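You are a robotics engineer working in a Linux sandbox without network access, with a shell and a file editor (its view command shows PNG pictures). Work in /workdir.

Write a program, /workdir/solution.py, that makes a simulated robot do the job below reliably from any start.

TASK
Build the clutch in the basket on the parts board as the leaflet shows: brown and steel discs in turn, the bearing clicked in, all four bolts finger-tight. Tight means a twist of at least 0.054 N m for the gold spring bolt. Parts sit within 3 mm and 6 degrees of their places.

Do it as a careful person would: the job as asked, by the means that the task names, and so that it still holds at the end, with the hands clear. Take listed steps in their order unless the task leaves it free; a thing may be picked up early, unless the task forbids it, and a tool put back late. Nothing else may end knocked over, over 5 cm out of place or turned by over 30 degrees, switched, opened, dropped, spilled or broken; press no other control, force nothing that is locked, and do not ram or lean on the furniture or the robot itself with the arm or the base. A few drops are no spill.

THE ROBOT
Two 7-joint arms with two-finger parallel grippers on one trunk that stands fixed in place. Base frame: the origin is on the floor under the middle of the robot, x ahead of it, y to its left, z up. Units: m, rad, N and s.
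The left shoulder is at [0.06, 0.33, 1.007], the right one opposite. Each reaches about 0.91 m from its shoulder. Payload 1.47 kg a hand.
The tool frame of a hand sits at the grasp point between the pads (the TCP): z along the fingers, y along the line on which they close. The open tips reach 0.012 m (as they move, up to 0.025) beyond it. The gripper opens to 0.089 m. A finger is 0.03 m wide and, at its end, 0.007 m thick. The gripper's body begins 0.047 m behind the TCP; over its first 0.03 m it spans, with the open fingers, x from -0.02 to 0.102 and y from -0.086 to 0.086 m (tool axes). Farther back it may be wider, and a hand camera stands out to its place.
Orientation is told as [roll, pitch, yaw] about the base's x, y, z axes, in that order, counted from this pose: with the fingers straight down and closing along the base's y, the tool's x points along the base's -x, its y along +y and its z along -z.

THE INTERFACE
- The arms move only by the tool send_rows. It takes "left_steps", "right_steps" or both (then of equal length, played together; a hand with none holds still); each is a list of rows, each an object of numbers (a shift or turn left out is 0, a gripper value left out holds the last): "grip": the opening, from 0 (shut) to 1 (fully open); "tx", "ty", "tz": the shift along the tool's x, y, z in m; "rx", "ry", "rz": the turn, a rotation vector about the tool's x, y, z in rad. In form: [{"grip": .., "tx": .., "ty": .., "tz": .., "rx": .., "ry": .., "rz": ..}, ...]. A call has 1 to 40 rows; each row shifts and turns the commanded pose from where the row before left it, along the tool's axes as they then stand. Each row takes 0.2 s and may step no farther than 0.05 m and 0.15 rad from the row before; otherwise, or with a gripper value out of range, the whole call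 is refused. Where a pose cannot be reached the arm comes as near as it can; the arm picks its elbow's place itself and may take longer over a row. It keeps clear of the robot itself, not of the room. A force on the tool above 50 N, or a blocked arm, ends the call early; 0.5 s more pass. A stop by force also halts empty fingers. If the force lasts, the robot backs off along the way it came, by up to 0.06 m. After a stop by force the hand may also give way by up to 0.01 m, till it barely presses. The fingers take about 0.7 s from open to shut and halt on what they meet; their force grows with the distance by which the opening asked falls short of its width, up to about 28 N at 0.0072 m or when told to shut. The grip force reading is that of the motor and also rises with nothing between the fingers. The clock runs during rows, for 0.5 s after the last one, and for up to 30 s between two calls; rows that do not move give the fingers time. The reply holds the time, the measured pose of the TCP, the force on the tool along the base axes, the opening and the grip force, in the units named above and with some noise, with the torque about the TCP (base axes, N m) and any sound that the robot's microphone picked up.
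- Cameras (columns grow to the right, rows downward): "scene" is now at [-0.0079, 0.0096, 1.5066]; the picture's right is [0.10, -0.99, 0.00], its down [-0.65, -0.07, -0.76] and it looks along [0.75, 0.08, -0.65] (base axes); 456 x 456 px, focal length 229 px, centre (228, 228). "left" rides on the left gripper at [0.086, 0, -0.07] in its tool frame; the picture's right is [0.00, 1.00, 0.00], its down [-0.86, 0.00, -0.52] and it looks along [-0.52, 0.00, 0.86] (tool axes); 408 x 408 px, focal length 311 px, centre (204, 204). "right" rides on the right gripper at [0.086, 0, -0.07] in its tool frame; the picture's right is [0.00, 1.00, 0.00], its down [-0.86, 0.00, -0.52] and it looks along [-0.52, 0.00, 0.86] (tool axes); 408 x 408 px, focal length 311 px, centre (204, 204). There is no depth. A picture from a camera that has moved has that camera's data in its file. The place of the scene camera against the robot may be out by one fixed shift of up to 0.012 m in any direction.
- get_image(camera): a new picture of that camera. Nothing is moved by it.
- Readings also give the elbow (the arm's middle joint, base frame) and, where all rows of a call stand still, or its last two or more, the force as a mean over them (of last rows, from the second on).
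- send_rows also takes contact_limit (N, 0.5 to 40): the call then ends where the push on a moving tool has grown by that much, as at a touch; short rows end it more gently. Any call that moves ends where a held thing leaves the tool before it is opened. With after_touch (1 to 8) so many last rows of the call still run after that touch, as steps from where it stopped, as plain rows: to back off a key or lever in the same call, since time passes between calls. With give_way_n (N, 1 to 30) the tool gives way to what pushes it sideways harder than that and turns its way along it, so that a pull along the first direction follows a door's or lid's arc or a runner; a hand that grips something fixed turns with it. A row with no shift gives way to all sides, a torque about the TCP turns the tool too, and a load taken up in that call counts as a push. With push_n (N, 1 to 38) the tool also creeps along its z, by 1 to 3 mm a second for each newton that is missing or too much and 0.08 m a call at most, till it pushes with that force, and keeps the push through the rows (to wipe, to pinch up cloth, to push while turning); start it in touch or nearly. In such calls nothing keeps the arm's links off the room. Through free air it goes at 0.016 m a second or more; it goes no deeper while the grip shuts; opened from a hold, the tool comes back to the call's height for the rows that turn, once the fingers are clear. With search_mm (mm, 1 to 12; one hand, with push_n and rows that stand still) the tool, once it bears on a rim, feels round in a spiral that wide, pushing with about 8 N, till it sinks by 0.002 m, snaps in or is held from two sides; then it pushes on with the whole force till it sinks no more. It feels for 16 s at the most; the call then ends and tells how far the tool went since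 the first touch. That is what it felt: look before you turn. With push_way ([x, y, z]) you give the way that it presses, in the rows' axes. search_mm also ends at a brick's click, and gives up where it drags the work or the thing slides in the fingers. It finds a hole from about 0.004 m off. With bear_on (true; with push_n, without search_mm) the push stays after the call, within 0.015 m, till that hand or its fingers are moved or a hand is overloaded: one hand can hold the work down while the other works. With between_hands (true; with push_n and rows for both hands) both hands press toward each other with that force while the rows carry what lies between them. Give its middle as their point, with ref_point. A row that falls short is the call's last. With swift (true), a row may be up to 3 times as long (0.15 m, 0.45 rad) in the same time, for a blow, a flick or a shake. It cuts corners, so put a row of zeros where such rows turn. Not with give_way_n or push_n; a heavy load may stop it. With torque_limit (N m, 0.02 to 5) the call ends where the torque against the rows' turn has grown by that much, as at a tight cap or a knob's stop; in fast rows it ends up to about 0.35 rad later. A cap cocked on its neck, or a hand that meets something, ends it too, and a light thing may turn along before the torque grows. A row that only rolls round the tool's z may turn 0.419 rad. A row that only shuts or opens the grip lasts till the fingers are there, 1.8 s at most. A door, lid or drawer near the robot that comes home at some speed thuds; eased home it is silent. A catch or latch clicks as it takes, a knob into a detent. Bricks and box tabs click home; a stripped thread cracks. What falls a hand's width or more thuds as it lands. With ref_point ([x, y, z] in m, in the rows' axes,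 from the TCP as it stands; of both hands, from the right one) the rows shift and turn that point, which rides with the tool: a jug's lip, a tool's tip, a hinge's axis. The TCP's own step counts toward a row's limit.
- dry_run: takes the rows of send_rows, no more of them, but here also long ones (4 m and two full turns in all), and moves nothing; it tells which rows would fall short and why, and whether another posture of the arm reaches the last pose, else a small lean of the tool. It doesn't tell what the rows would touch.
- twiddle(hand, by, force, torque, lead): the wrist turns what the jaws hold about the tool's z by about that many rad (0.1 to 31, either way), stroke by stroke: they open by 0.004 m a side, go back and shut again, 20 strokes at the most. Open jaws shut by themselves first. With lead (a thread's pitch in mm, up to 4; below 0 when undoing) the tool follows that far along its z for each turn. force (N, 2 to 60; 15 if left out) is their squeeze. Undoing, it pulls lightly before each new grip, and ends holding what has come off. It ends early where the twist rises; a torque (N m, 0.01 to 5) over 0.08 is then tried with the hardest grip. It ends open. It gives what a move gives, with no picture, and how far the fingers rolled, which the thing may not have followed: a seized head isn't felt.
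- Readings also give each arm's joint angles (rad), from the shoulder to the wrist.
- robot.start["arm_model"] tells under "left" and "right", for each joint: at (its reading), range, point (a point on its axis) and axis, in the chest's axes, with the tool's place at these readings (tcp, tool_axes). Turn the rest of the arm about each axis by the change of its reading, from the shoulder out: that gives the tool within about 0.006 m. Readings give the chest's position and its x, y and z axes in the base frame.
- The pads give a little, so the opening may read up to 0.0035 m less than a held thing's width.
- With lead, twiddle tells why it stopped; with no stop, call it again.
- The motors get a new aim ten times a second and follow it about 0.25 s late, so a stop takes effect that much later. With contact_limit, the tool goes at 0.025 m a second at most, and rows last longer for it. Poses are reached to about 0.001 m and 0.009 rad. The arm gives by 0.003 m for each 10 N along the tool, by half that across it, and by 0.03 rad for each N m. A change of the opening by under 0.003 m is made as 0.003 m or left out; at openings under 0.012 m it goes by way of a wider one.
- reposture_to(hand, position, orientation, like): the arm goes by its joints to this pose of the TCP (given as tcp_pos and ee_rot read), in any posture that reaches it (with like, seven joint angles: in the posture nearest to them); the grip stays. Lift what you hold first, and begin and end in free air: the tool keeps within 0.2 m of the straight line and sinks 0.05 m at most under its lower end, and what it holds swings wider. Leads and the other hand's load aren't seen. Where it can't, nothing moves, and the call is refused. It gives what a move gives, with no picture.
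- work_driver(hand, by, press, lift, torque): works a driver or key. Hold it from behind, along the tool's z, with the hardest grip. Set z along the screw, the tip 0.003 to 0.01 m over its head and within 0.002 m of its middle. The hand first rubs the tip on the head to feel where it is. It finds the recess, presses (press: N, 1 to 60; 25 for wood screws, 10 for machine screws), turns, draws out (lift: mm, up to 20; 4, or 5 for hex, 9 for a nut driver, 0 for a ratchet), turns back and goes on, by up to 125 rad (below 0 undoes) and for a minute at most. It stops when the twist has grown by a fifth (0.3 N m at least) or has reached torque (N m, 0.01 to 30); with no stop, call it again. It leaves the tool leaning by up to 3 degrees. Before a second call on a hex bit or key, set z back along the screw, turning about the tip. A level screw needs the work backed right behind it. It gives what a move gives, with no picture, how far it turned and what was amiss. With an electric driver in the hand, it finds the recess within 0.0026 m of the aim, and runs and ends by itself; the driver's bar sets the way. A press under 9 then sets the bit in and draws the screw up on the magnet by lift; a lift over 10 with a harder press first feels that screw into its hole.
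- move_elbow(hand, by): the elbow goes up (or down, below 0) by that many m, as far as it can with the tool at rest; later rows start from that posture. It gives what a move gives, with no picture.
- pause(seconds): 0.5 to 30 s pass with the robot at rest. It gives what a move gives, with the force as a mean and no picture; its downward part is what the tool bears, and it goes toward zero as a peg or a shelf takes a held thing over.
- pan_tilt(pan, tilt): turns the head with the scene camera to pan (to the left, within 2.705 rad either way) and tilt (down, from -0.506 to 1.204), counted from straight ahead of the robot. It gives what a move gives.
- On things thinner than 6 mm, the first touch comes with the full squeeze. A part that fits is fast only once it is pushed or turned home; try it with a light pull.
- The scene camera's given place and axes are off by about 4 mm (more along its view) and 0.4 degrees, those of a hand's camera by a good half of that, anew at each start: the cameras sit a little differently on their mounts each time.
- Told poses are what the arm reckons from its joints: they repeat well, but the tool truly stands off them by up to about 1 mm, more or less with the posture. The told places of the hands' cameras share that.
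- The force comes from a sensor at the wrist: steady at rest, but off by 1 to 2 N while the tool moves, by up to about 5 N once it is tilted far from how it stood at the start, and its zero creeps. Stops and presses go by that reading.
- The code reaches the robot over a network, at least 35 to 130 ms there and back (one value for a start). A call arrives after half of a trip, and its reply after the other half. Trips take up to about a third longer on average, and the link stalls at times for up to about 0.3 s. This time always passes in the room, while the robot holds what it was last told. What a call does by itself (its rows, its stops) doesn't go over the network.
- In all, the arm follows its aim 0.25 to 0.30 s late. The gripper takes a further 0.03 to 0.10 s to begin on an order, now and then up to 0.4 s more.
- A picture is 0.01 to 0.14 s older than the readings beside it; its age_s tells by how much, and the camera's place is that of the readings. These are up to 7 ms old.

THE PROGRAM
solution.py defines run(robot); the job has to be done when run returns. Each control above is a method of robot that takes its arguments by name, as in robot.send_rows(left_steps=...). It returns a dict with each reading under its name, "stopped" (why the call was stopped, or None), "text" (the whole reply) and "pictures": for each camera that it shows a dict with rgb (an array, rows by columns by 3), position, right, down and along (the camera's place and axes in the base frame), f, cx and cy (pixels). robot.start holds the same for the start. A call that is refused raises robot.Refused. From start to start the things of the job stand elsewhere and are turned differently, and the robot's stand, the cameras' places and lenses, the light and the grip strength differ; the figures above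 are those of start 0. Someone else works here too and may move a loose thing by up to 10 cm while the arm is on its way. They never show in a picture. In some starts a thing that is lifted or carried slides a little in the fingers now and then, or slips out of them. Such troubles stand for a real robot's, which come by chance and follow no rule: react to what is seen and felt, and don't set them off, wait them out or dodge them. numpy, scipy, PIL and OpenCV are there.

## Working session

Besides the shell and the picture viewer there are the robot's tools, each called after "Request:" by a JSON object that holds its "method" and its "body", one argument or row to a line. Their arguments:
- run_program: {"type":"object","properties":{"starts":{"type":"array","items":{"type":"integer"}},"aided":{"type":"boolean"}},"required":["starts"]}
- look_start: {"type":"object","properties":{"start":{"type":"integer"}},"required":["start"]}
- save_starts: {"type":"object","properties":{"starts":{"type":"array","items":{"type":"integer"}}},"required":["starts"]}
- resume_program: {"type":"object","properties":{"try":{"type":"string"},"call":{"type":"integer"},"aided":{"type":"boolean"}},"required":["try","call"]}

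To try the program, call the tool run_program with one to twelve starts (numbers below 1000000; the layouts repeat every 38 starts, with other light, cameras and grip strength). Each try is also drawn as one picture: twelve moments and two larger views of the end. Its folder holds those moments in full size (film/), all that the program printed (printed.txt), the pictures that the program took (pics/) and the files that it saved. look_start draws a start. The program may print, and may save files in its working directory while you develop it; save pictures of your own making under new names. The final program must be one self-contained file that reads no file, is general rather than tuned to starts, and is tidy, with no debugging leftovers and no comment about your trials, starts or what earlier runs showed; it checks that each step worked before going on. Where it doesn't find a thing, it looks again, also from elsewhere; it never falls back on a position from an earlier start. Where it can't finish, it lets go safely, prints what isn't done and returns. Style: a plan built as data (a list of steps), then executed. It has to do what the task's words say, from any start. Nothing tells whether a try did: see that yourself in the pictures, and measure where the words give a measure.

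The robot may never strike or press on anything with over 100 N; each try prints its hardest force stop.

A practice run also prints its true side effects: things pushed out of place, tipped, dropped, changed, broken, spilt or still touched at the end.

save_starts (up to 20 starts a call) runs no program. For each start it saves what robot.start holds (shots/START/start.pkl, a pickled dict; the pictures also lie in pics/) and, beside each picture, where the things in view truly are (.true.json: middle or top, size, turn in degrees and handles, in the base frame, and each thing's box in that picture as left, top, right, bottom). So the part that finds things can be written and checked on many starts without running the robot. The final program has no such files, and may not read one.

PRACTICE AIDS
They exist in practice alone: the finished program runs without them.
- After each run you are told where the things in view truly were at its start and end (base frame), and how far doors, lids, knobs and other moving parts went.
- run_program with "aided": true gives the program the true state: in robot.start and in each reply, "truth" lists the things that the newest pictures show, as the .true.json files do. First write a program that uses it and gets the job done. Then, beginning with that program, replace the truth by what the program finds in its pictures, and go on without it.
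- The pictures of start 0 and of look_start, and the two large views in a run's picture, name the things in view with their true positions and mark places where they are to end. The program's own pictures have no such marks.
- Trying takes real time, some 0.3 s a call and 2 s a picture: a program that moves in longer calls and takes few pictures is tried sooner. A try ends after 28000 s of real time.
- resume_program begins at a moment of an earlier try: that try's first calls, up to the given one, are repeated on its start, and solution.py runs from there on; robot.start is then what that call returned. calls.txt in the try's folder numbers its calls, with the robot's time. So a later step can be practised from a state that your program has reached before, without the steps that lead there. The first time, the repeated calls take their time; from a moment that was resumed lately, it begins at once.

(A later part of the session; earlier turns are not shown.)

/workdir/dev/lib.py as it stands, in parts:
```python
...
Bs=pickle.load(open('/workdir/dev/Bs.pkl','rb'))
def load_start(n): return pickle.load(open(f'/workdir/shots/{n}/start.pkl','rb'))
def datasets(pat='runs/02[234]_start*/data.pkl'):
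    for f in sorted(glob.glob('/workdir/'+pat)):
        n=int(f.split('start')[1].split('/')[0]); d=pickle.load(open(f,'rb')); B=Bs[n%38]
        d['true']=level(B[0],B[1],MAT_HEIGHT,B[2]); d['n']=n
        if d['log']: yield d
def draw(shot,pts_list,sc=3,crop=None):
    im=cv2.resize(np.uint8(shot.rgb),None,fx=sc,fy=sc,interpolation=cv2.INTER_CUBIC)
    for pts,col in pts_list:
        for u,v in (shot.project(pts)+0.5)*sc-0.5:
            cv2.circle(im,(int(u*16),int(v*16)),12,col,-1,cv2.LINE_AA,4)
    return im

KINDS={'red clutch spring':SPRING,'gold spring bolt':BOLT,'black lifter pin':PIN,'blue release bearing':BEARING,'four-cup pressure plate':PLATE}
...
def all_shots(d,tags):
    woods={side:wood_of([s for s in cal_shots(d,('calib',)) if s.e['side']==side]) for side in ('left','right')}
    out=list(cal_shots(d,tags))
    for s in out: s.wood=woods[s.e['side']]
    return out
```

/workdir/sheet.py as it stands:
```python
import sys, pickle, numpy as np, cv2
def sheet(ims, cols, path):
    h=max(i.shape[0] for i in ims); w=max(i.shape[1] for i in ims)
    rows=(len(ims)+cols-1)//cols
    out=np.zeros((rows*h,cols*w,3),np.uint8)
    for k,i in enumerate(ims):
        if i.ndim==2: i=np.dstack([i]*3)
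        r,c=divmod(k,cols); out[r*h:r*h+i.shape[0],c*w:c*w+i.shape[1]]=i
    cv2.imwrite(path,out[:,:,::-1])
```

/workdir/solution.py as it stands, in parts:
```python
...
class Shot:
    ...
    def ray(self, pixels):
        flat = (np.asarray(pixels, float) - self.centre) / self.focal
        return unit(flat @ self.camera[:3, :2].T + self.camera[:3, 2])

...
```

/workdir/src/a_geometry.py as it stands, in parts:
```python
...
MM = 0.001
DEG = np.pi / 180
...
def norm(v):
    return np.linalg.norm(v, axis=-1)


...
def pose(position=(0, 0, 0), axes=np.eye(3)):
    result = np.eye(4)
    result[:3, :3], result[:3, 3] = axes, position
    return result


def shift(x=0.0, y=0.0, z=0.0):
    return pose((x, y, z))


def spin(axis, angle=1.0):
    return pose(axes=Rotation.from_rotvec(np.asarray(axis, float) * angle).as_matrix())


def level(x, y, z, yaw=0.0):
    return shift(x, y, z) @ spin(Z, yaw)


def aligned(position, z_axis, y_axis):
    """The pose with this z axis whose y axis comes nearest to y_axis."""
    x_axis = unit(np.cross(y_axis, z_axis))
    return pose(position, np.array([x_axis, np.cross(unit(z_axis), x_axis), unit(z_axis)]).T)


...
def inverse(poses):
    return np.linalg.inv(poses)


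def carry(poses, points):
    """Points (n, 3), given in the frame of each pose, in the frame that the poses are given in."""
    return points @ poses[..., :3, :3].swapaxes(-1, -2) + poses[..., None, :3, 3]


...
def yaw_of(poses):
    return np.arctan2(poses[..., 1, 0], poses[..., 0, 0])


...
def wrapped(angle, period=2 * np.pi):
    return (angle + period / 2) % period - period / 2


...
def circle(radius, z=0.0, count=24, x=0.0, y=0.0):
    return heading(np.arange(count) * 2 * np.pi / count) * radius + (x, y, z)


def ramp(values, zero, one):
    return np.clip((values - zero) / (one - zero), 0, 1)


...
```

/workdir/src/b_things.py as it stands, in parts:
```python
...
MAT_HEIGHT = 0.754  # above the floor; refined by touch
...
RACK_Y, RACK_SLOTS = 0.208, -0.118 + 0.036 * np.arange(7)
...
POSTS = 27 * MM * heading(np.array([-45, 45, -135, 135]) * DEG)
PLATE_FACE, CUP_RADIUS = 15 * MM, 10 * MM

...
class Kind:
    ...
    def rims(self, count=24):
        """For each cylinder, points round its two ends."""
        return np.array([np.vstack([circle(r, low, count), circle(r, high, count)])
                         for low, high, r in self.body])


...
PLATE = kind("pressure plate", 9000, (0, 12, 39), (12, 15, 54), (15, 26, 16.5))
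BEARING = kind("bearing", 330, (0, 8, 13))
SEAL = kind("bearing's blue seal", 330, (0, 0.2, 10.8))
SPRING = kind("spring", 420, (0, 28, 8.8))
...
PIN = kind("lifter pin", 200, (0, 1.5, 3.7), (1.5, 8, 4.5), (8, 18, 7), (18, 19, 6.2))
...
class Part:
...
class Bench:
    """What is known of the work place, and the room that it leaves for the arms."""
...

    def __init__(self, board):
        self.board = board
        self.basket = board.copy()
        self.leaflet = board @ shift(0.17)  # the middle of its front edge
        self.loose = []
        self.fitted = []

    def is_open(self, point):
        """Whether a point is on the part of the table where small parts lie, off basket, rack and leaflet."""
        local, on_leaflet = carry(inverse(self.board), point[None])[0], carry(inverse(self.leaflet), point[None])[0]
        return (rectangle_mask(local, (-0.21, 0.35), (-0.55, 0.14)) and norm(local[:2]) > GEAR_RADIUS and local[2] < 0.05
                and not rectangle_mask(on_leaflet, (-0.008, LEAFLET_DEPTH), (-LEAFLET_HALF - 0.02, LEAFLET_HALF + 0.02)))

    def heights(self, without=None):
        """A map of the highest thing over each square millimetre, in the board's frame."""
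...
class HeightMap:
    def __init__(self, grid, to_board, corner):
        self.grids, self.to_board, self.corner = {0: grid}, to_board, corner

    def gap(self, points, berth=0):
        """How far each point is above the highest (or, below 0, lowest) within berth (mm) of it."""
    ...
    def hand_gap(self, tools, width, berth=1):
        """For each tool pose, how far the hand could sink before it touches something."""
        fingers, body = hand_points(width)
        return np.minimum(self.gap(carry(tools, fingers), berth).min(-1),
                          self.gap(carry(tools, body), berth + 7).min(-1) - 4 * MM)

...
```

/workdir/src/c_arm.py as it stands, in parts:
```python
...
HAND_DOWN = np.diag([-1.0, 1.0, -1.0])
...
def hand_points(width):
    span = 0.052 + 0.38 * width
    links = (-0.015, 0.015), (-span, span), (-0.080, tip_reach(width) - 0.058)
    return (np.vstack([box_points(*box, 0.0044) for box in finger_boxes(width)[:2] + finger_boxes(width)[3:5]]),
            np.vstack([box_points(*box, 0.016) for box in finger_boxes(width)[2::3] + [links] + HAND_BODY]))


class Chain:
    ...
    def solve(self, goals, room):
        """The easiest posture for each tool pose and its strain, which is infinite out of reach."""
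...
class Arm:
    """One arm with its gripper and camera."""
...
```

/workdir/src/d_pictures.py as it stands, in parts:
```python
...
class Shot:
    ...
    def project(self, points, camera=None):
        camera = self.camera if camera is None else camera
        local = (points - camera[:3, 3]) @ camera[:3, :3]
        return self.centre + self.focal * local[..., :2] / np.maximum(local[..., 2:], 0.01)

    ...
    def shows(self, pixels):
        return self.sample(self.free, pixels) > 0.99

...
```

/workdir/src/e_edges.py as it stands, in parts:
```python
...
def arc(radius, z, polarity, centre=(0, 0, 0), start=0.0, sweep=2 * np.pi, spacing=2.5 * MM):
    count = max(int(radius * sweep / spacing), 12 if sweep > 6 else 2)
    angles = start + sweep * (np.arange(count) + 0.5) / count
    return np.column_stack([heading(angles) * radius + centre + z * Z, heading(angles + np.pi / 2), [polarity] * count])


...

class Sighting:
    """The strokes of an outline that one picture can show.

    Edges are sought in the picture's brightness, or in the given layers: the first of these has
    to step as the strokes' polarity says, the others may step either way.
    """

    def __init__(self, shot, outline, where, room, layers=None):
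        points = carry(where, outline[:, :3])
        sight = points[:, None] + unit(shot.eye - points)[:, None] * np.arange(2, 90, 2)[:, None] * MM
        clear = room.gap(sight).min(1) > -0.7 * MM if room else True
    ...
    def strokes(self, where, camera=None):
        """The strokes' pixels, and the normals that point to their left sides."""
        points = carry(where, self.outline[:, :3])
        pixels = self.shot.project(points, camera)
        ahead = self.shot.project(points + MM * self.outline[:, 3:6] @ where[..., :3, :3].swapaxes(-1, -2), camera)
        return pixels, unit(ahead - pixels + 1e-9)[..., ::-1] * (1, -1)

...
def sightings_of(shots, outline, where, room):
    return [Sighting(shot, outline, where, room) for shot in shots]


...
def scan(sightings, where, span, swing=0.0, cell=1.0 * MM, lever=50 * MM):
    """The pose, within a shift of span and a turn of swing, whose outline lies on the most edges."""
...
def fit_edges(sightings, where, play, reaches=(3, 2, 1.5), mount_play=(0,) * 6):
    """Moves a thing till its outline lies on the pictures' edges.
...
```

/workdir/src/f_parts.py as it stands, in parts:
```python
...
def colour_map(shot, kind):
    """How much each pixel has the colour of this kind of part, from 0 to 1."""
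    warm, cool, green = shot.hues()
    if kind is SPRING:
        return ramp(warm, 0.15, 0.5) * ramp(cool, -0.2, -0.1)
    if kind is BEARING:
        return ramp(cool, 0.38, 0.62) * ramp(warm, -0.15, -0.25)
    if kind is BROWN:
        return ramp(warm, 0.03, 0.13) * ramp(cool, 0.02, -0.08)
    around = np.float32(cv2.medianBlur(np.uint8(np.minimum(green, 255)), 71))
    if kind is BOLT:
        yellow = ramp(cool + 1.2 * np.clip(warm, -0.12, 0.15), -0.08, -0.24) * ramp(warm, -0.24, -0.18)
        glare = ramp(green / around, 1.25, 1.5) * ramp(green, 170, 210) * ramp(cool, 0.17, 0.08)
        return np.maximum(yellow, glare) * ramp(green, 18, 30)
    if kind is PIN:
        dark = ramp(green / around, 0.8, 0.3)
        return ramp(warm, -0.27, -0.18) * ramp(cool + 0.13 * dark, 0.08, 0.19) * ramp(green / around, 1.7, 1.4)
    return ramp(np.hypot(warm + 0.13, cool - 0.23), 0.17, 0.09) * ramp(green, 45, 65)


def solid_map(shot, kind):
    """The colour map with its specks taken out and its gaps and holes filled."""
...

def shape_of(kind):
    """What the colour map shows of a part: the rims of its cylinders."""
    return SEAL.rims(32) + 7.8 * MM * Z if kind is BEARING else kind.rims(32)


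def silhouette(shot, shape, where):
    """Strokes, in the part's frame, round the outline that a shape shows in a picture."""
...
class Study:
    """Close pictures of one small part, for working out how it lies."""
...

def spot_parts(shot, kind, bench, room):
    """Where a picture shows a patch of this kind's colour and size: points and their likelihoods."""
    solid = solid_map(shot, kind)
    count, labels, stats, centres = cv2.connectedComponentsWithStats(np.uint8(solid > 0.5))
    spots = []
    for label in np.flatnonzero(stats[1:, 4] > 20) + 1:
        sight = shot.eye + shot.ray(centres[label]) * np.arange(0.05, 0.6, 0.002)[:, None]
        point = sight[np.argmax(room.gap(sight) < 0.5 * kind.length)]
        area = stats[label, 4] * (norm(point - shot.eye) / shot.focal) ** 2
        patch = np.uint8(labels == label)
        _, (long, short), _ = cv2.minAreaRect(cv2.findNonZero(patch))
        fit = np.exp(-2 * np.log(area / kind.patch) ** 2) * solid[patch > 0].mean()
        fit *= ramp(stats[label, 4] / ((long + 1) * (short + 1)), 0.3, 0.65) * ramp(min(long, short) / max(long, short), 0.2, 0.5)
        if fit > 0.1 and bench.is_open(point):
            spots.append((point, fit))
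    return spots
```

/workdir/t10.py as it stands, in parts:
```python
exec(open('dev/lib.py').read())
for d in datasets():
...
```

View /workdir/v/a.png

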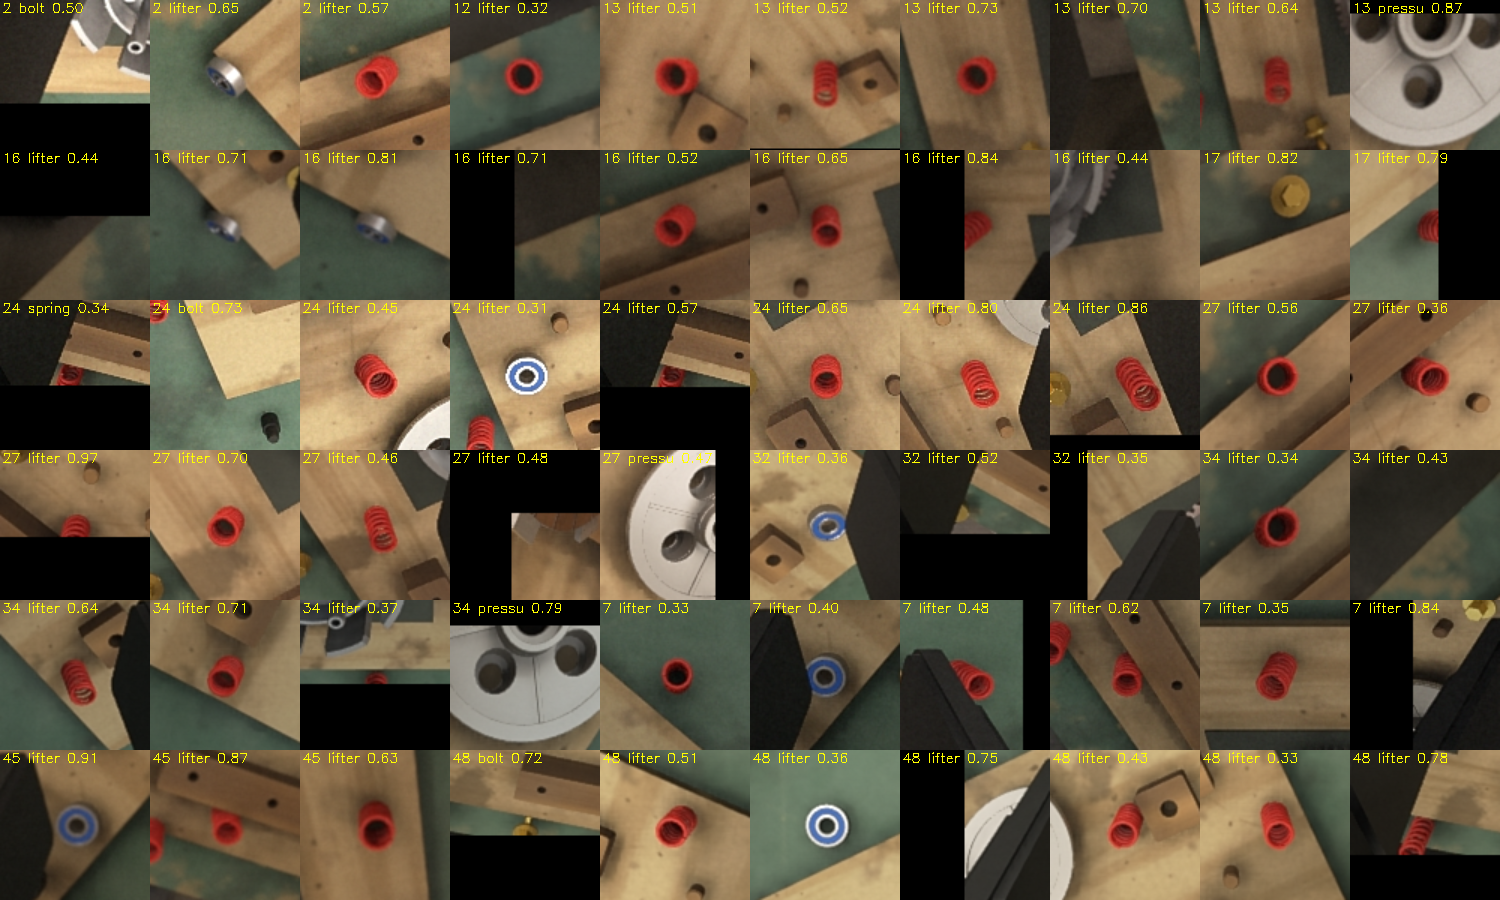

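```bash
cd /workdir && python3 - <<'EOF'
s=open('src/f_parts.py').read()
s=s.replace('''        return ramp(warm, -0.27, -0.18) * ramp(cool + 0.13 * dark, 0.08, 0.19) * ramp(green / around, 1.7, 1.4)''',
'''        neutral = ramp(warm, -0.27, -0.18) * ramp(warm, 0.3, 0.15) * ramp(cool + 0.13 * dark, 0.08, 0.19)
        return neutral * ramp(green / around, 1.7, 1.4)''')
s=s.replace('''    if kind is SPRING:
        colour = cv2.morphologyEx''','''    if kind in (SPRING, BEARING):
        colour = cv2.morphologyEx''')
i=s.index('def spot_parts')
s=s[:i]+'''def patches_of(shot, kind, room):
    """Where a picture shows a patch of this kind's colour and size: points and their likelihoods."""
    solid = solid_map(shot, kind)
    _, labels, stats, centres = cv2.connectedComponentsWithStats(np.uint8(solid > 0.5))
    foreign = 1.0 - shot.free + (kind is PIN) * (colour_map(shot, BEARING) + colour_map(shot, SPRING))
    for label in np.flatnonzero(stats[1:, 4] > 15) + 1:
        sight = shot.eye + shot.ray(centres[label]) * np.arange(0.05, 0.6, 0.002)[:, None]
        point = sight[np.argmax(room.gap(sight) < 0.5 * kind.length)]
        excess = np.log(stats[label, 4] * (norm(point - shot.eye) / shot.focal) ** 2 / kind.patch)
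        patch = np.uint8(labels == label)
        _, sides, _ = cv2.minAreaRect(cv2.findNonZero(patch))
        fit = np.exp(-(0.2 if kind is BEARING else 2) * excess ** 2) * solid[patch > 0].mean()
        fit *= ramp(stats[label, 4] / np.prod(np.add(sides, 1)), 0.3, 0.65) * ramp(min(sides) / max(sides), 0.15, 0.45)
        yield point, fit * ramp(foreign[cv2.dilate(patch, np.ones((7, 7))) > 0].mean(), 0.07, 0.02)


def spot_parts(shots, kind, bench):
    """The places, likeliest first, at which the pictures agree on a part of this kind."""
    room = Bench(bench.board, bench.leaflet).heights()
    patches = [(point, fit) for shot in shots for point, fit in patches_of(shot, kind, room) if fit > 0.1 and bench.is_open(point)]
    spots = []
    while patches:
        lead = max(patches, key=lambda patch: patch[1])[0]
        points, fits = zip(*[patch for patch in patches if norm(patch[0] - lead) < kind.radius + 8 * MM])
        patches = [patch for patch in patches if norm(patch[0] - lead) >= kind.radius + 8 * MM]
        middle = np.average(points, 0, fits)
        witnesses = sum(shot.shows(shot.project(middle + circle(kind.radius + 3 * MM))).all() for shot in shots)
        spots.append((sum(fits) / (max(witnesses, len(fits)) + 0.3), middle))
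    return sorted(spots, key=lambda spot: -spot[0])
'''
open('src/f_parts.py','w').write(s)
s=open('src/b_things.py').read()
s=s.replace('''    def __init__(self, board):
        self.board = board
        self.basket = board.copy()
        self.leaflet = board @ shift(0.17)  # the middle of its front edge
''','''    def __init__(self, board, leaflet=None):
        self.board = board
        self.basket = board.copy()
        self.leaflet = board @ shift(0.17) if leaflet is None else leaflet  # the middle of its front edge
''')
open('src/b_things.py','w').write(s)
EOF
cat > t11.py <<'EOF'
exec(open('dev/lib.py').read())
res={k:([],[]) for k in KINDS.values()}
ims=[]
for d in datasets():
    shots=all_shots(d,('survey',))
    if not shots: continue
    L=[t for t in d['things'] if 'leaf' in t['name']][0]
    bench=Bench(d['true']); bench.leaflet=level(*L['centre'],np.radians(L['yaw']+90))@shift(-0.0965)
    for name,kind in KINDS.items():
        T=np.array([t['centre'] for t in d['things'] if t['name']==name]).reshape(-1,3)
        best=np.zeros(len(T)); errs=[]
        for f,p in spot_parts(shots,kind,bench):
                e=norm((T-p)[:,:2]) if len(T) else np.array([9])
                if e.min()<0.02:
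                    best[e.argmin()]=max(best[e.argmin()],f); errs.append(e.min())
                else:
                    res[kind][1].append(round(f,2))
                    if f>0.2:
                      for s in shots:
                        if not s.shows(s.project(p[None]))[0]: continue
                        u,v=np.int32(s.project(p)); im=np.ascontiguousarray(np.pad(np.uint8(s.rgb),((50,50),(50,50),(0,0)))[v:v+100,u:u+100]); im=cv2.resize(im,None,fx=1.5,fy=1.5)
                        cv2.putText(im,'%d %s %.2f'%(d['n'],kind.name[:6],f),(2,12),0,0.45,(255,255,0),1); ims.append(im)
        res[kind][0].extend(np.round(best,2))
        if len(T) and best.min()<0.3: print(d['n'],name,best,carry(inverse(d['true']),T[best<0.3]))
        if errs and max(errs)>0.006: print('err',d['n'],name,np.round(errs,3))
for k,(a,b) in res.items(): print(k.name,len(a),np.sort(a)[:12],'false',len(b),np.sort(b)[::-1][:12])
if ims: sheet(ims[:60],10,'v/a.png')
EOF
python3 t11.py
```

```text
err 2 black lifter pin [0.008]
2 blue release bearing [0.] [[-0.134 -0.355 -0.002]]
err 13 blue release bearing [0.006]
err 13 four-cup pressure plate [0.007]
16 blue release bearing [0.] [[ 0.072 -0.355 -0.002]]
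48 four-cup pressure plate [0.8545 0.    ] [[-0.0084 -0.1448  0.011 ]]
err 51 four-cup pressure plate [0.006]
err 54 gold spring bolt [0.004 0.002 0.004 0.01  0.002]
54 blue release bearing [0.2053] [[ 0.072 -0.355 -0.002]]
err 54 blue release bearing [0.009]
err 65 four-cup pressure plate [0.007]
72 red clutch spring [0.7506 0.6219 0.3877 0.7788 0.    ] [[-0.026 -0.324  0.012]]
spring 69 [0.   0.39 0.45 0.46 0.49 0.55 0.57 0.58 0.58 0.58 0.59 0.59] false 0 []
bolt 68 [0.4  0.41 0.48 0.5  0.52 0.52 0.53 0.53 0.53 0.54 0.56 0.57] false 1 [0.32]
lifter pin 17 [0.35 0.41 0.49 0.5  0.56 0.67 0.7  0.71 0.71 0.73 0.74 0.74] false 21 [0.54 0.36 0.33 0.32 0.29 0.25 0.19 0.19 0.15 0.15 0.15 0.12]
bearing 17 [0.   0.   0.21 0.37 0.43 0.46 0.47 0.59 0.75 0.75 0.83 0.83] false 0 []
pressure plate 18 [0.   0.51 0.64 0.64 0.66 0.67 0.75 0.76 0.8  0.82 0.83 0.85] false 0 []
```

View /workdir/v/a.png

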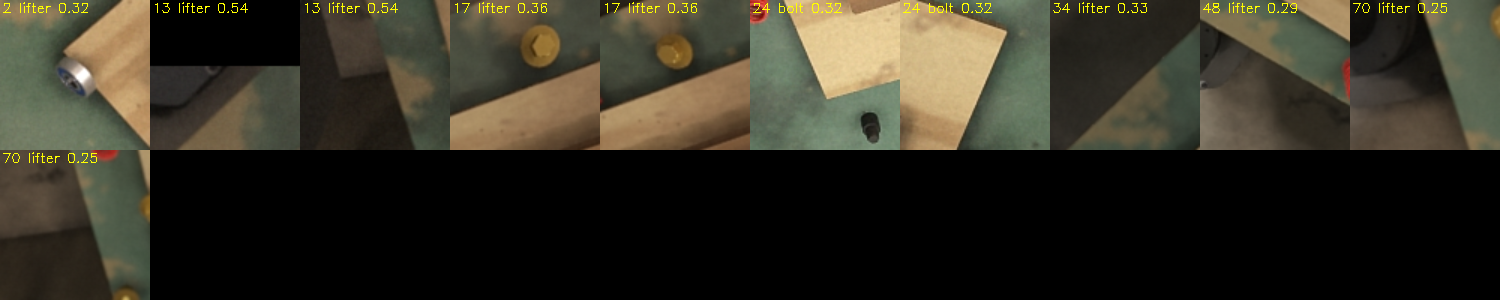

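```bash
cd /workdir && cat > t12.py <<'EOF'
exec(open('dev/lib.py').read())
ims=[]
for d in datasets():
    if d['n'] not in (2,13,16,51,54): continue
    t=[t for t in d['things'] if 'bearing' in t['name']][0]
    for s in all_shots(d,('survey','close')):
        p=np.array(t['centre'])+s.off
        if not s.shows(s.project(p[None]))[0] or norm(p-s.eye)>0.35: continue
        u,v=np.int32(s.project(p))
        for im in (np.uint8(s.rgb),np.uint8(255*np.dstack([colour_map(s,PIN),colour_map(s,PLATE),colour_map(s,BEARING)]))):
            im=np.ascontiguousarray(np.pad(im,((35,35),(35,35),(0,0)))[v:v+70,u:u+70]); im=cv2.resize(im,None,fx=2,fy=2)
            cv2.putText(im,'%d %s'%(d['n'],s.e['tag']),(2,12),0,0.45,(255,255,0),1); ims.append(im)
sheet(ims[:60],10,'v/b.png')
EOF
python3 t12.py
```

```text
(no output)
```

View /workdir/v/b.png

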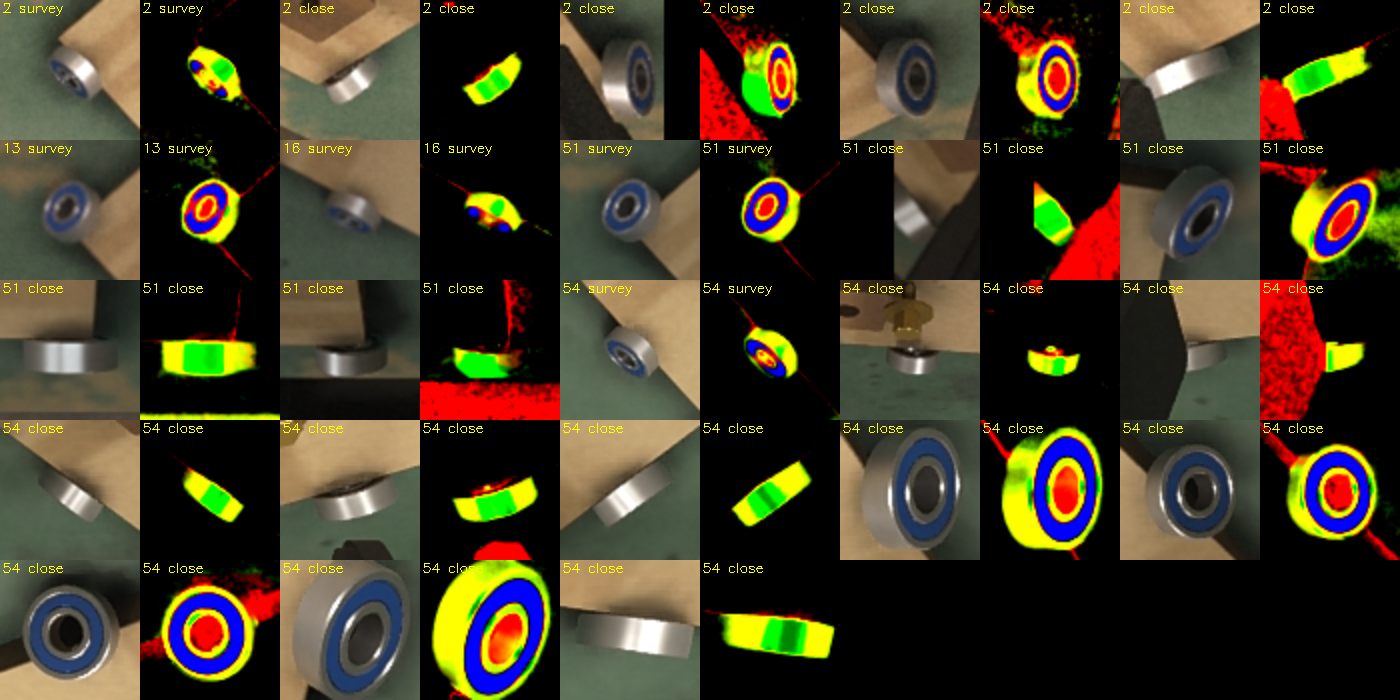

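```bash
cd /workdir && python3 - <<'EOF'
s=open('src/f_parts.py').read()
s=s.replace('''    if kind is BEARING:
        return ramp(cool, 0.38, 0.62) * ramp(warm, -0.15, -0.25)
''','''    if kind is SEAL:
        return ramp(cool, 0.38, 0.62) * ramp(warm, -0.15, -0.25)
    if kind is BEARING:
        return np.maximum(ramp(cool, 0.28, 0.4) * ramp(warm, 0.1, 0.0), colour_map(shot, PLATE))
''')
s=s.replace("    if kind in (SPRING, BEARING):\n        colour","    if kind in (SPRING, SEAL):\n        colour")
s=s.replace('''def shape_of(kind):
    """What the colour map shows of a part: the rims of its cylinders."""
    return SEAL.rims(32) + 7.8 * MM * Z if kind is BEARING else kind.rims(32)


''','').replace("shape_of(kind)","kind.rims(32)")
s=s.replace('''    foreign = 1.0 - shot.free + (kind is PIN) * (colour_map(shot, BEARING) + colour_map(shot, SPRING))
''','''    blue = colour_map(shot, SEAL)
    foreign = 1.0 - shot.free + (kind is PIN) * (blue + colour_map(shot, SPRING))
''')
s=s.replace('''        fit = np.exp(-(0.2 if kind is BEARING else 2) * excess ** 2) * solid[patch > 0].mean()
''','''        near, around = (cv2.dilate(patch, np.ones((size, size))) > 0 for size in (7, 17))
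        fit = np.exp(-2 * excess ** 2) * solid[patch > 0].mean() * ramp(foreign[near].mean(), 0.07, 0.02)
''')
s=s.replace('''        yield point, fit * ramp(foreign[cv2.dilate(patch, np.ones((7, 7))) > 0].mean(), 0.07, 0.02)
''','''        if kind is BEARING:
            fit *= ramp(blue[patch > 0].mean(), -0.05, 0.1)
        if kind is PIN:
            fit *= ramp(shot.layers[around & ~near, 0].mean() - shot.layers[patch > 0, 0].mean(), -0.1, 0.25)
        yield point, fit
''')
open('src/f_parts.py','w').write(s)
s=open('src/b_things.py').read()
s=s.replace('kind("bearing", 330,','kind("bearing", 520,').replace('330, (0, 0.2, 10.8))','330, (7.8, 8, 10.8))')
open('src/b_things.py','w').write(s)
EOF
python3 t11.py; cat t7.py
```

```text
err 2 black lifter pin [0.008]
err 13 blue release bearing [0.009]
err 13 four-cup pressure plate [0.007]
err 16 blue release bearing [0.008]
48 four-cup pressure plate [0.8545 0.    ] [[-0.0084 -0.1448  0.011 ]]
err 51 blue release bearing [0.007]
err 51 four-cup pressure plate [0.006]
err 54 gold spring bolt [0.004 0.002 0.004 0.01  0.002]
err 54 blue release bearing [0.008]
err 65 four-cup pressure plate [0.007]
72 red clutch spring [0.7506 0.6219 0.3877 0.7788 0.    ] [[-0.026 -0.324  0.012]]
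spring 69 [0.   0.39 0.45 0.46 0.49 0.55 0.57 0.58 0.58 0.58 0.59 0.59] false 0 []
bolt 68 [0.4  0.41 0.48 0.5  0.52 0.52 0.53 0.53 0.53 0.54 0.56 0.57] false 1 [0.32]
lifter pin 17 [0.35 0.41 0.49 0.5  0.56 0.67 0.7  0.71 0.71 0.73 0.74 0.74] false 11 [0.48 0.36 0.25 0.22 0.21 0.13 0.12 0.11 0.11 0.08 0.08]
bearing 17 [0.46 0.64 0.66 0.67 0.69 0.69 0.72 0.73 0.73 0.74 0.75 0.76] false 13 [0.22 0.21 0.19 0.19 0.18 0.16 0.13 0.12 0.11 0.08 0.06 0.06]
pressure plate 18 [0.   0.51 0.64 0.64 0.66 0.67 0.75 0.76 0.8  0.82 0.83 0.85] false 0 []
exec(open('dev/lib.py').read())
rng=np.random.default_rng(0)
R={}
for d in datasets():
    S=all_shots(d,('close',))
    for a,b in zip(S[::2],S[1::2]):
        t=a.e['target']; k=KINDS[t['name']]
        if k is PLATE or (len(sys.argv)>1 and k.name not in sys.argv[1:]): continue
        now=[x for x in b.e['truth'] if x['name']==t['name'] and norm(np.array(x['centre'])-t['centre'])<0.003]
        room=Bench(a.board).heights(); c=np.array(t['centre'])+a.off
        t0=time.process_time()
        g=c+rng.normal(0,0.002,3)
        P=Study(k,[a,b],room)
        w=P.any_pose(g); part=Part(k,w)
        tilt=tilt_of(w)/DEG; ov=P.overlap(w)
        best=max(f[0] for f in P.fits); marg=best-max([f[0] for f in P.fits if (abs if k is SPRING else float)(f[1][:3,2]@w[:3,2])<0.85]+[0])
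        err=(part.middle-c)*1e3
        R.setdefault(k.name,[]).append([*err,tilt if t['tilt']==0 else 0,min(ov)])
        if t['tilt']!=0 or tilt>7 or norm(err)>2.5 or min(ov)<0.6 or marg<0.04:
            print(d['n'],a.e['side'][0]+b.e['side'][0],k.name,'true',t['tilt'],t['yaw'],'fit tilt %.0f az %.0f'%(tilt,np.degrees(np.arctan2(w[1,2],w[0,2]))),np.round(err,1),np.round(ov,2),len(now),'sc %.2f marg %.3f'%(best,marg),'%.1fs'%(time.process_time()-t0))
for k,v in R.items(): v=np.array(v); print(k,len(v),'med',np.median(v,0).round(2),'mad',(1.48*np.median(abs(v-np.median(v,0)),0)).round(2))
```

```bash
cd /workdir && cat >> src/e_edges.py <<'EOF'
EOF
python3 - <<'EOF'
s=open('/workdir/src/e_edges.py').read()
s=s.replace('''

class Sighting:''','''PLATE_OUTLINE = np.vstack([arc(PLATE.radius, PLATE_FACE, 0, spacing=4 * MM), arc(BOSS_RADIUS, PLATE.length, 1, spacing=1.5 * MM),
                           arc(BEARING.radius, PLATE.length, -1, spacing=1.5 * MM)]
                          + [arc(CUP_RADIUS, PLATE_FACE, -1, post, spacing=1.5 * MM) for post in POSTS])


class Sighting:''',1)
open('/workdir/src/e_edges.py','w').write(s)
s=open('/workdir/src/b_things.py').read()
s=s.replace("PLATE_FACE, CUP_RADIUS = 15 * MM, 10 * MM","PLATE_FACE, CUP_RADIUS, BOSS_RADIUS = 15 * MM, 10 * MM, 16.5 * MM")
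open('/workdir/src/b_things.py','w').write(s)
EOF
cat > t13.py <<'EOF'
exec(open('dev/lib.py').read())
ims=[]
for d in datasets():
    S=all_shots(d,('close',))
    for a,b in zip(S[::2],S[1::2]):
        t=a.e['target']; k=KINDS[t['name']]
        if k is not PLATE: continue
        c=np.array(t['centre'])+a.off
        w=level(c[0],c[1],c[2]-0.013,np.radians(t['yaw']+90))
        bench=Bench(a.board); bench.loose=[Part(PLATE,w)]
        room=bench.heights()
        g=level(c[0]+0.006,c[1]-0.005,c[2]-0.013,0.5)
        t0=time.process_time()
        st=Study(PLATE,[a,b],Bench(a.board).heights())
        sg=sightings_of([a,b],PLATE_OUTLINE,g,None)
        g=scan(sg,g,0.010,45*DEG,1.5*MM,27*MM)
        bench.loose=[Part(PLATE,g)]; room=bench.heights()
        f,sh,_=fit_edges(sightings_of([a,b],PLATE_OUTLINE,g,room),g,(3,3,1,0,0,5),(4,3,2,1.5))
        e=inverse(w)@f
        print(d['n'],np.round((f-w)[:3,3]*1e3,1),round(wrapped(yaw_of(e),np.pi/2)/DEG,1),round(sh,2),round(time.process_time()-t0,1))
        for s in (a,b):
            sg=Sighting(s,PLATE_OUTLINE,f,room)
            im=draw(s,[(carry(f,sg.outline[:,:3]),(255,0,0))],3)
            ims.append(im[212:1012,212:1012])
sheet(ims[:4],2,'v/a.png')
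EOF
python3 t13.py
```

```text
2 [0.5 0.6 0.6] -0.1 0.73 1.8
12 [-0.1  0.2  0.3] -0.2 0.66 1.4
17 [0.6 0.5 0.6] -1.3 0.49 1.4
45 [-0.2 -0.   0.3] 0.4 0.49 1.4
48 [  0.1 -13.3   0.3] 39.2 0.03 1.4
51 [ 0.2 -0.  -0.1] -0.0 0.5 1.4
54 [0.3 0.2 0.1] -0.1 0.68 1.4
65 [0.4 0.3 0.3] 0.5 0.52 1.4
70 [ 0.2 -0.1  0. ] 0.2 0.57 1.3
72 [0.2 0.1 0.4] 0.3 0.6 1.4
```

View /workdir/v/a.png

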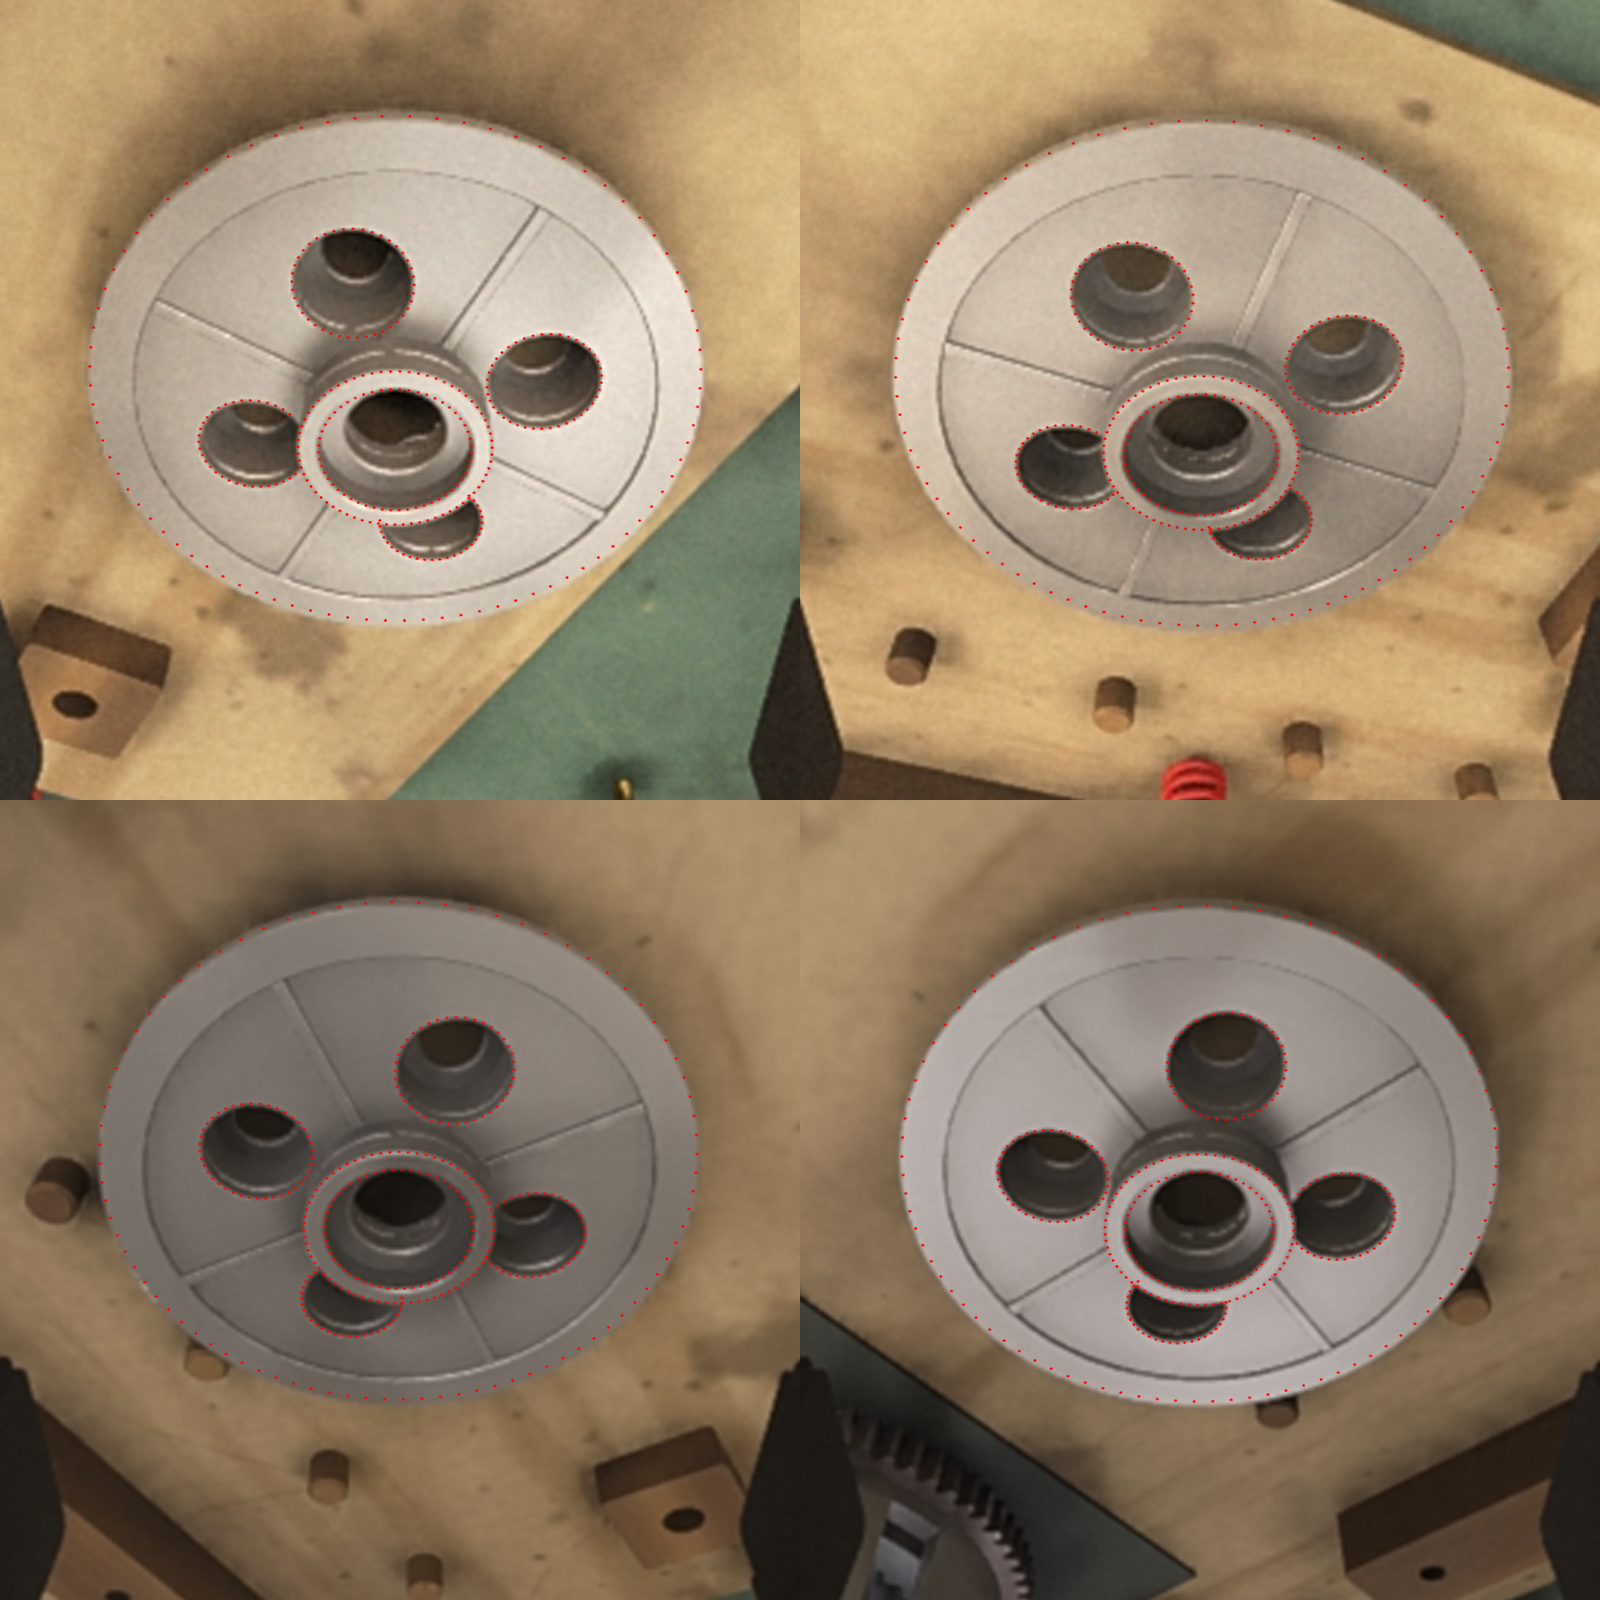

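```bash
cd /workdir && cat > t14.py <<'EOF'
exec(open('dev/lib.py').read())
data=[]
for d in datasets():
    S=all_shots(d,('close',))
    for a,b in zip(S[::2],S[1::2]):
        t=a.e['target']; k=KINDS[t['name']]
        if k is not PLATE or d['n']==48: continue
        c=np.array(t['centre'])+a.off
        g=level(c[0],c[1],c[2]-0.013,np.radians(t['yaw']+90))
        bench=Bench(a.board); bench.loose=[Part(PLATE,g)]; room=bench.heights()
        f,sh,_=fit_edges(sightings_of([a,b],PLATE_OUTLINE,g,room),g,(3,3,0.01,0,0,5),(4,3,2,1.5))
        data.append((a,b,f,room))
def merit(o): 
    return np.mean([s.merit(*s.strokes(f))/len(s.outline) for a,b,f,room in data for s in sightings_of([a,b],o,f,None)])
for name,r0,z0,fn in (('rim',54,15,lambda r,z:arc(r,z,0)),('boss',16.5,26,lambda r,z:arc(r,z,1,spacing=.001)),('seat',13,26,lambda r,z:arc(r,z,-1,spacing=.001)),('cup',10,15,lambda r,z:np.vstack([arc(r,z,-1,p,spacing=.001) for p in POSTS]))):
    T=np.array([[merit(fn((r0+dr)*MM,(z0+dz)*MM)) for dr in np.arange(-.6,.9,.2)] for dz in np.arange(-1,1.6,.25)])
    i,j=np.unravel_index(T.argmax(),T.shape); print(name,'r',r0-.6+.2*j,'z',z0-1+.25*i,T.max(),T[4,3])
EOF
python3 t14.py; ls runs/01[5-9]_start2 runs/020_start2 runs/021_start2 | head -80
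```

```text
rim r 54.199999999999996 z 16.5 0.37836932882066937 0.2708705510196432
boss r 16.7 z 26.25 0.4237443506894446 0.41915274088733895
seat r 13.0 z 26.25 0.5294455803475974 0.5225227332244622
cup r 9.6 z 15.5 0.508782204796906 0.4713531239370899
runs/015_start2:
calls.txt
film
film.png
p001_b.pkl
p002_d.pkl
p003_in.pkl
p004_d.pkl
p005_d.pkl
p006_d.pkl
p007_in.pkl
p008_d.pkl
p009_d.pkl
p010_d.pkl
p011_in.pkl
p012_d.pkl
p013_d.pkl
p014_d.pkl
p015_in.pkl
p016_d.pkl
pics
printed.txt
solution.py

runs/016_start2:
calls.txt
film
film.png
p001_b.pkl
p002_t.pkl
p003_t.pkl
p004_t.pkl
p005_t.pkl
p006_t.pkl
p007_t.pkl
pics
printed.txt
solution.py

runs/017_start2:
calls.txt
film
film.png
p001_b.pkl
p002_b.pkl
p003_be.pkl
p004_be.pkl
pics
printed.txt
solution.py

runs/018_start2:
calls.txt
film
film.png
p001_t.pkl
p002_t.pkl
p003_t.pkl
p004_t.pkl
p005_t.pkl
p006_t.pkl
p007_t.pkl
p008_t.pkl
pics
printed.txt
solution.py

runs/019_start2:
calls.txt
film
film.png
p001_t.pkl
p002_t.pkl
p003_t.pkl
p004_t.pkl
pics
printed.txt
solution.py

runs/020_start2:
```

```bash
cd /workdir && python3 - <<'EOF'
s=open('src/e_edges.py').read()
s=s.replace("arc(PLATE.radius, PLATE_FACE, 0, spacing=4 * MM)","arc(PLATE.radius, PLATE_FACE + MM, 0, spacing=4 * MM)")
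open('src/e_edges.py','w').write(s)
s=open('src/b_things.py').read()
s=s.replace("= 15 * MM, 10 * MM, 16.5 * MM","= 15.2 * MM, 9.7 * MM, 16.5 * MM")
open('src/b_things.py','w').write(s)
EOF
cat > t15.py <<'EOF'
exec(open('dev/lib.py').read())
class R: pass
rd=load_start(7); B=Bs[7]; bench=Bench(level(B[0],B[1],MAT_HEIGHT,B[2])); bench.leaflet=bench.board@shift(0.2)
arm=Arm(None,'left',rd,bench)
t0=time.process_time(); room=bench.heights(); room.gap(np.zeros((1,3)),62); room.gap(np.zeros((1,3)),1); room.gap(np.zeros((1,3)),8); print('room',time.process_time()-t0)
tools=np.array([pose((0.6,0.1,0.8),HAND_DOWN)@spin(Z,a)@spin(Y,b) for a in np.linspace(0,6,40) for b in np.linspace(-1,1,25)])
t0=time.process_time(); a,s=arm.chain.solve(tools,room); print(time.process_time()-t0,np.isfinite(s).mean())
t0=time.process_time(); room.hand_gap(tools,0.03); print(time.process_time()-t0,[len(p) for p in hand_points(0.03)])
for n in (7,0,36,10,5,2):
    B=Bs[n]; bench=Bench(level(B[0],B[1],MAT_HEIGHT,B[2])); room=bench.heights(); out=[]
    for slot in (3,4,5,6):
      for up in (0,0.04):
        best=None
        for lean in np.arange(0,30,2.5):
            tl=[bench.board@shift(RACK_SLOTS[slot],RACK_Y,0.051+0.0475+up)@spin(Y,-lean*DEG)@aligned((0,0,0.0245),-Z,sg*X) for sg in (1,-1)]
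            a,s=arm.chain.solve(np.array(tl),room)
            if np.isfinite(s).any(): best=(lean,round(s.min(),1)); break
        out.append(best)
    print(n,out)
EOF
python3 t15.py
```

```text
room 0.0989996299999999
0.3286721050000001 0.875
0.23747232499999993 [740, 620]
7 [(np.float64(0.0), np.float64(0.0)), (np.float64(0.0), np.float64(0.0)), (np.float64(0.0), np.float64(0.0)), (np.float64(0.0), np.float64(0.0)), (np.float64(5.0), np.float64(0.1)), (np.float64(5.0), np.float64(0.8)), (np.float64(12.5), np.float64(0.1)), (np.float64(12.5), np.float64(0.6))]
0 [(np.float64(0.0), np.float64(0.0)), (np.float64(0.0), np.float64(0.0)), (np.float64(0.0), np.float64(0.0)), (np.float64(0.0), np.float64(0.0)), (np.float64(0.0), np.float64(0.0)), (np.float64(0.0), np.float64(0.0)), (np.float64(0.0), np.float64(1.4)), (np.float64(2.5), np.float64(0.5))]
36 [(np.float64(0.0), np.float64(0.0)), (np.float64(0.0), np.float64(0.0)), (np.float64(0.0), np.float64(0.0)), (np.float64(0.0), np.float64(0.0)), (np.float64(0.0), np.float64(0.0)), (np.float64(0.0), np.float64(0.0)), (np.float64(2.5), np.float64(0.1)), (np.float64(2.5), np.float64(1.1))]
10 [(np.float64(0.0), np.float64(0.0)), (np.float64(0.0), np.float64(0.0)), (np.float64(0.0), np.float64(0.0)), (np.float64(0.0), np.float64(0.0)), (np.float64(0.0), np.float64(0.0)), (np.float64(0.0), np.float64(0.0)), (np.float64(0.0), np.float64(0.0)), (np.float64(0.0), np.float64(0.0))]
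5 [(np.float64(0.0), np.float64(0.0)), (np.float64(0.0), np.float64(0.0)), (np.float64(0.0), np.float64(0.0)), (np.float64(0.0), np.float64(0.0)), (np.float64(0.0), np.float64(0.0)), (np.float64(0.0), np.float64(0.0)), (np.float64(0.0), np.float64(0.0)), (np.float64(0.0), np.float64(0.0))]
2 [(np.float64(0.0), np.float64(0.0)), (np.float64(0.0), np.float64(0.0)), (np.float64(0.0), np.float64(0.0)), (np.float64(0.0), np.float64(0.0)), (np.float64(0.0), np.float64(0.0)), (np.float64(0.0), np.float64(0.0)), (np.float64(0.0), np.float64(0.0)), (np.float64(0.0), np.float64(0.0))]
```

```bash
cd /workdir && df -h . | tail -1 && cat > t16.py <<'EOF'
exec(open('dev/lib.py').read())
ims=[]
for d in datasets():
    if d['n'] not in (2,45): continue
    for t in d['things']:
        if 'disc' in t['name'] and d['n']==2: print(t['name'],carry(inverse(d['true']),np.array([t['centre']]))[0],t['size'],t['yaw'],t['tilt'])
    for s in all_shots(d,('rack',)):
        P=[]
        for i in range(7):
            w=s.board@shift(RACK_SLOTS[i],RACK_Y,0.056 if i<4 else 0.051)@spin(Y,np.pi/2)
            P.append((carry(w,np.vstack([circle(.054,0,60),circle(.0455,0,60)])),(0,255,255)))
        ims.append(draw(s,P,2))
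sheet(ims[:4],2,'v/a.png')
EOF
python3 t16.py
```

```text
/dev/vda        252G  2.2G   79G   3% /
brown friction disc [-0.118  0.208  0.056] [0.121, 0.121, 0.003] -90.0 90
steel clutch disc [0.026 0.208 0.051] [0.108, 0.108, 0.002] -90.0 90
brown friction disc [-0.082  0.208  0.056] [0.121, 0.121, 0.003] -90.0 90
steel clutch disc [0.062 0.208 0.051] [0.108, 0.108, 0.002] -90.0 90
brown friction disc [-0.046  0.208  0.056] [0.121, 0.121, 0.003] -90.0 90
steel clutch disc [0.098 0.208 0.051] [0.108, 0.108, 0.002] -90.0 90
brown friction disc [-0.01   0.208  0.056] [0.121, 0.121, 0.003] -90.0 90
```

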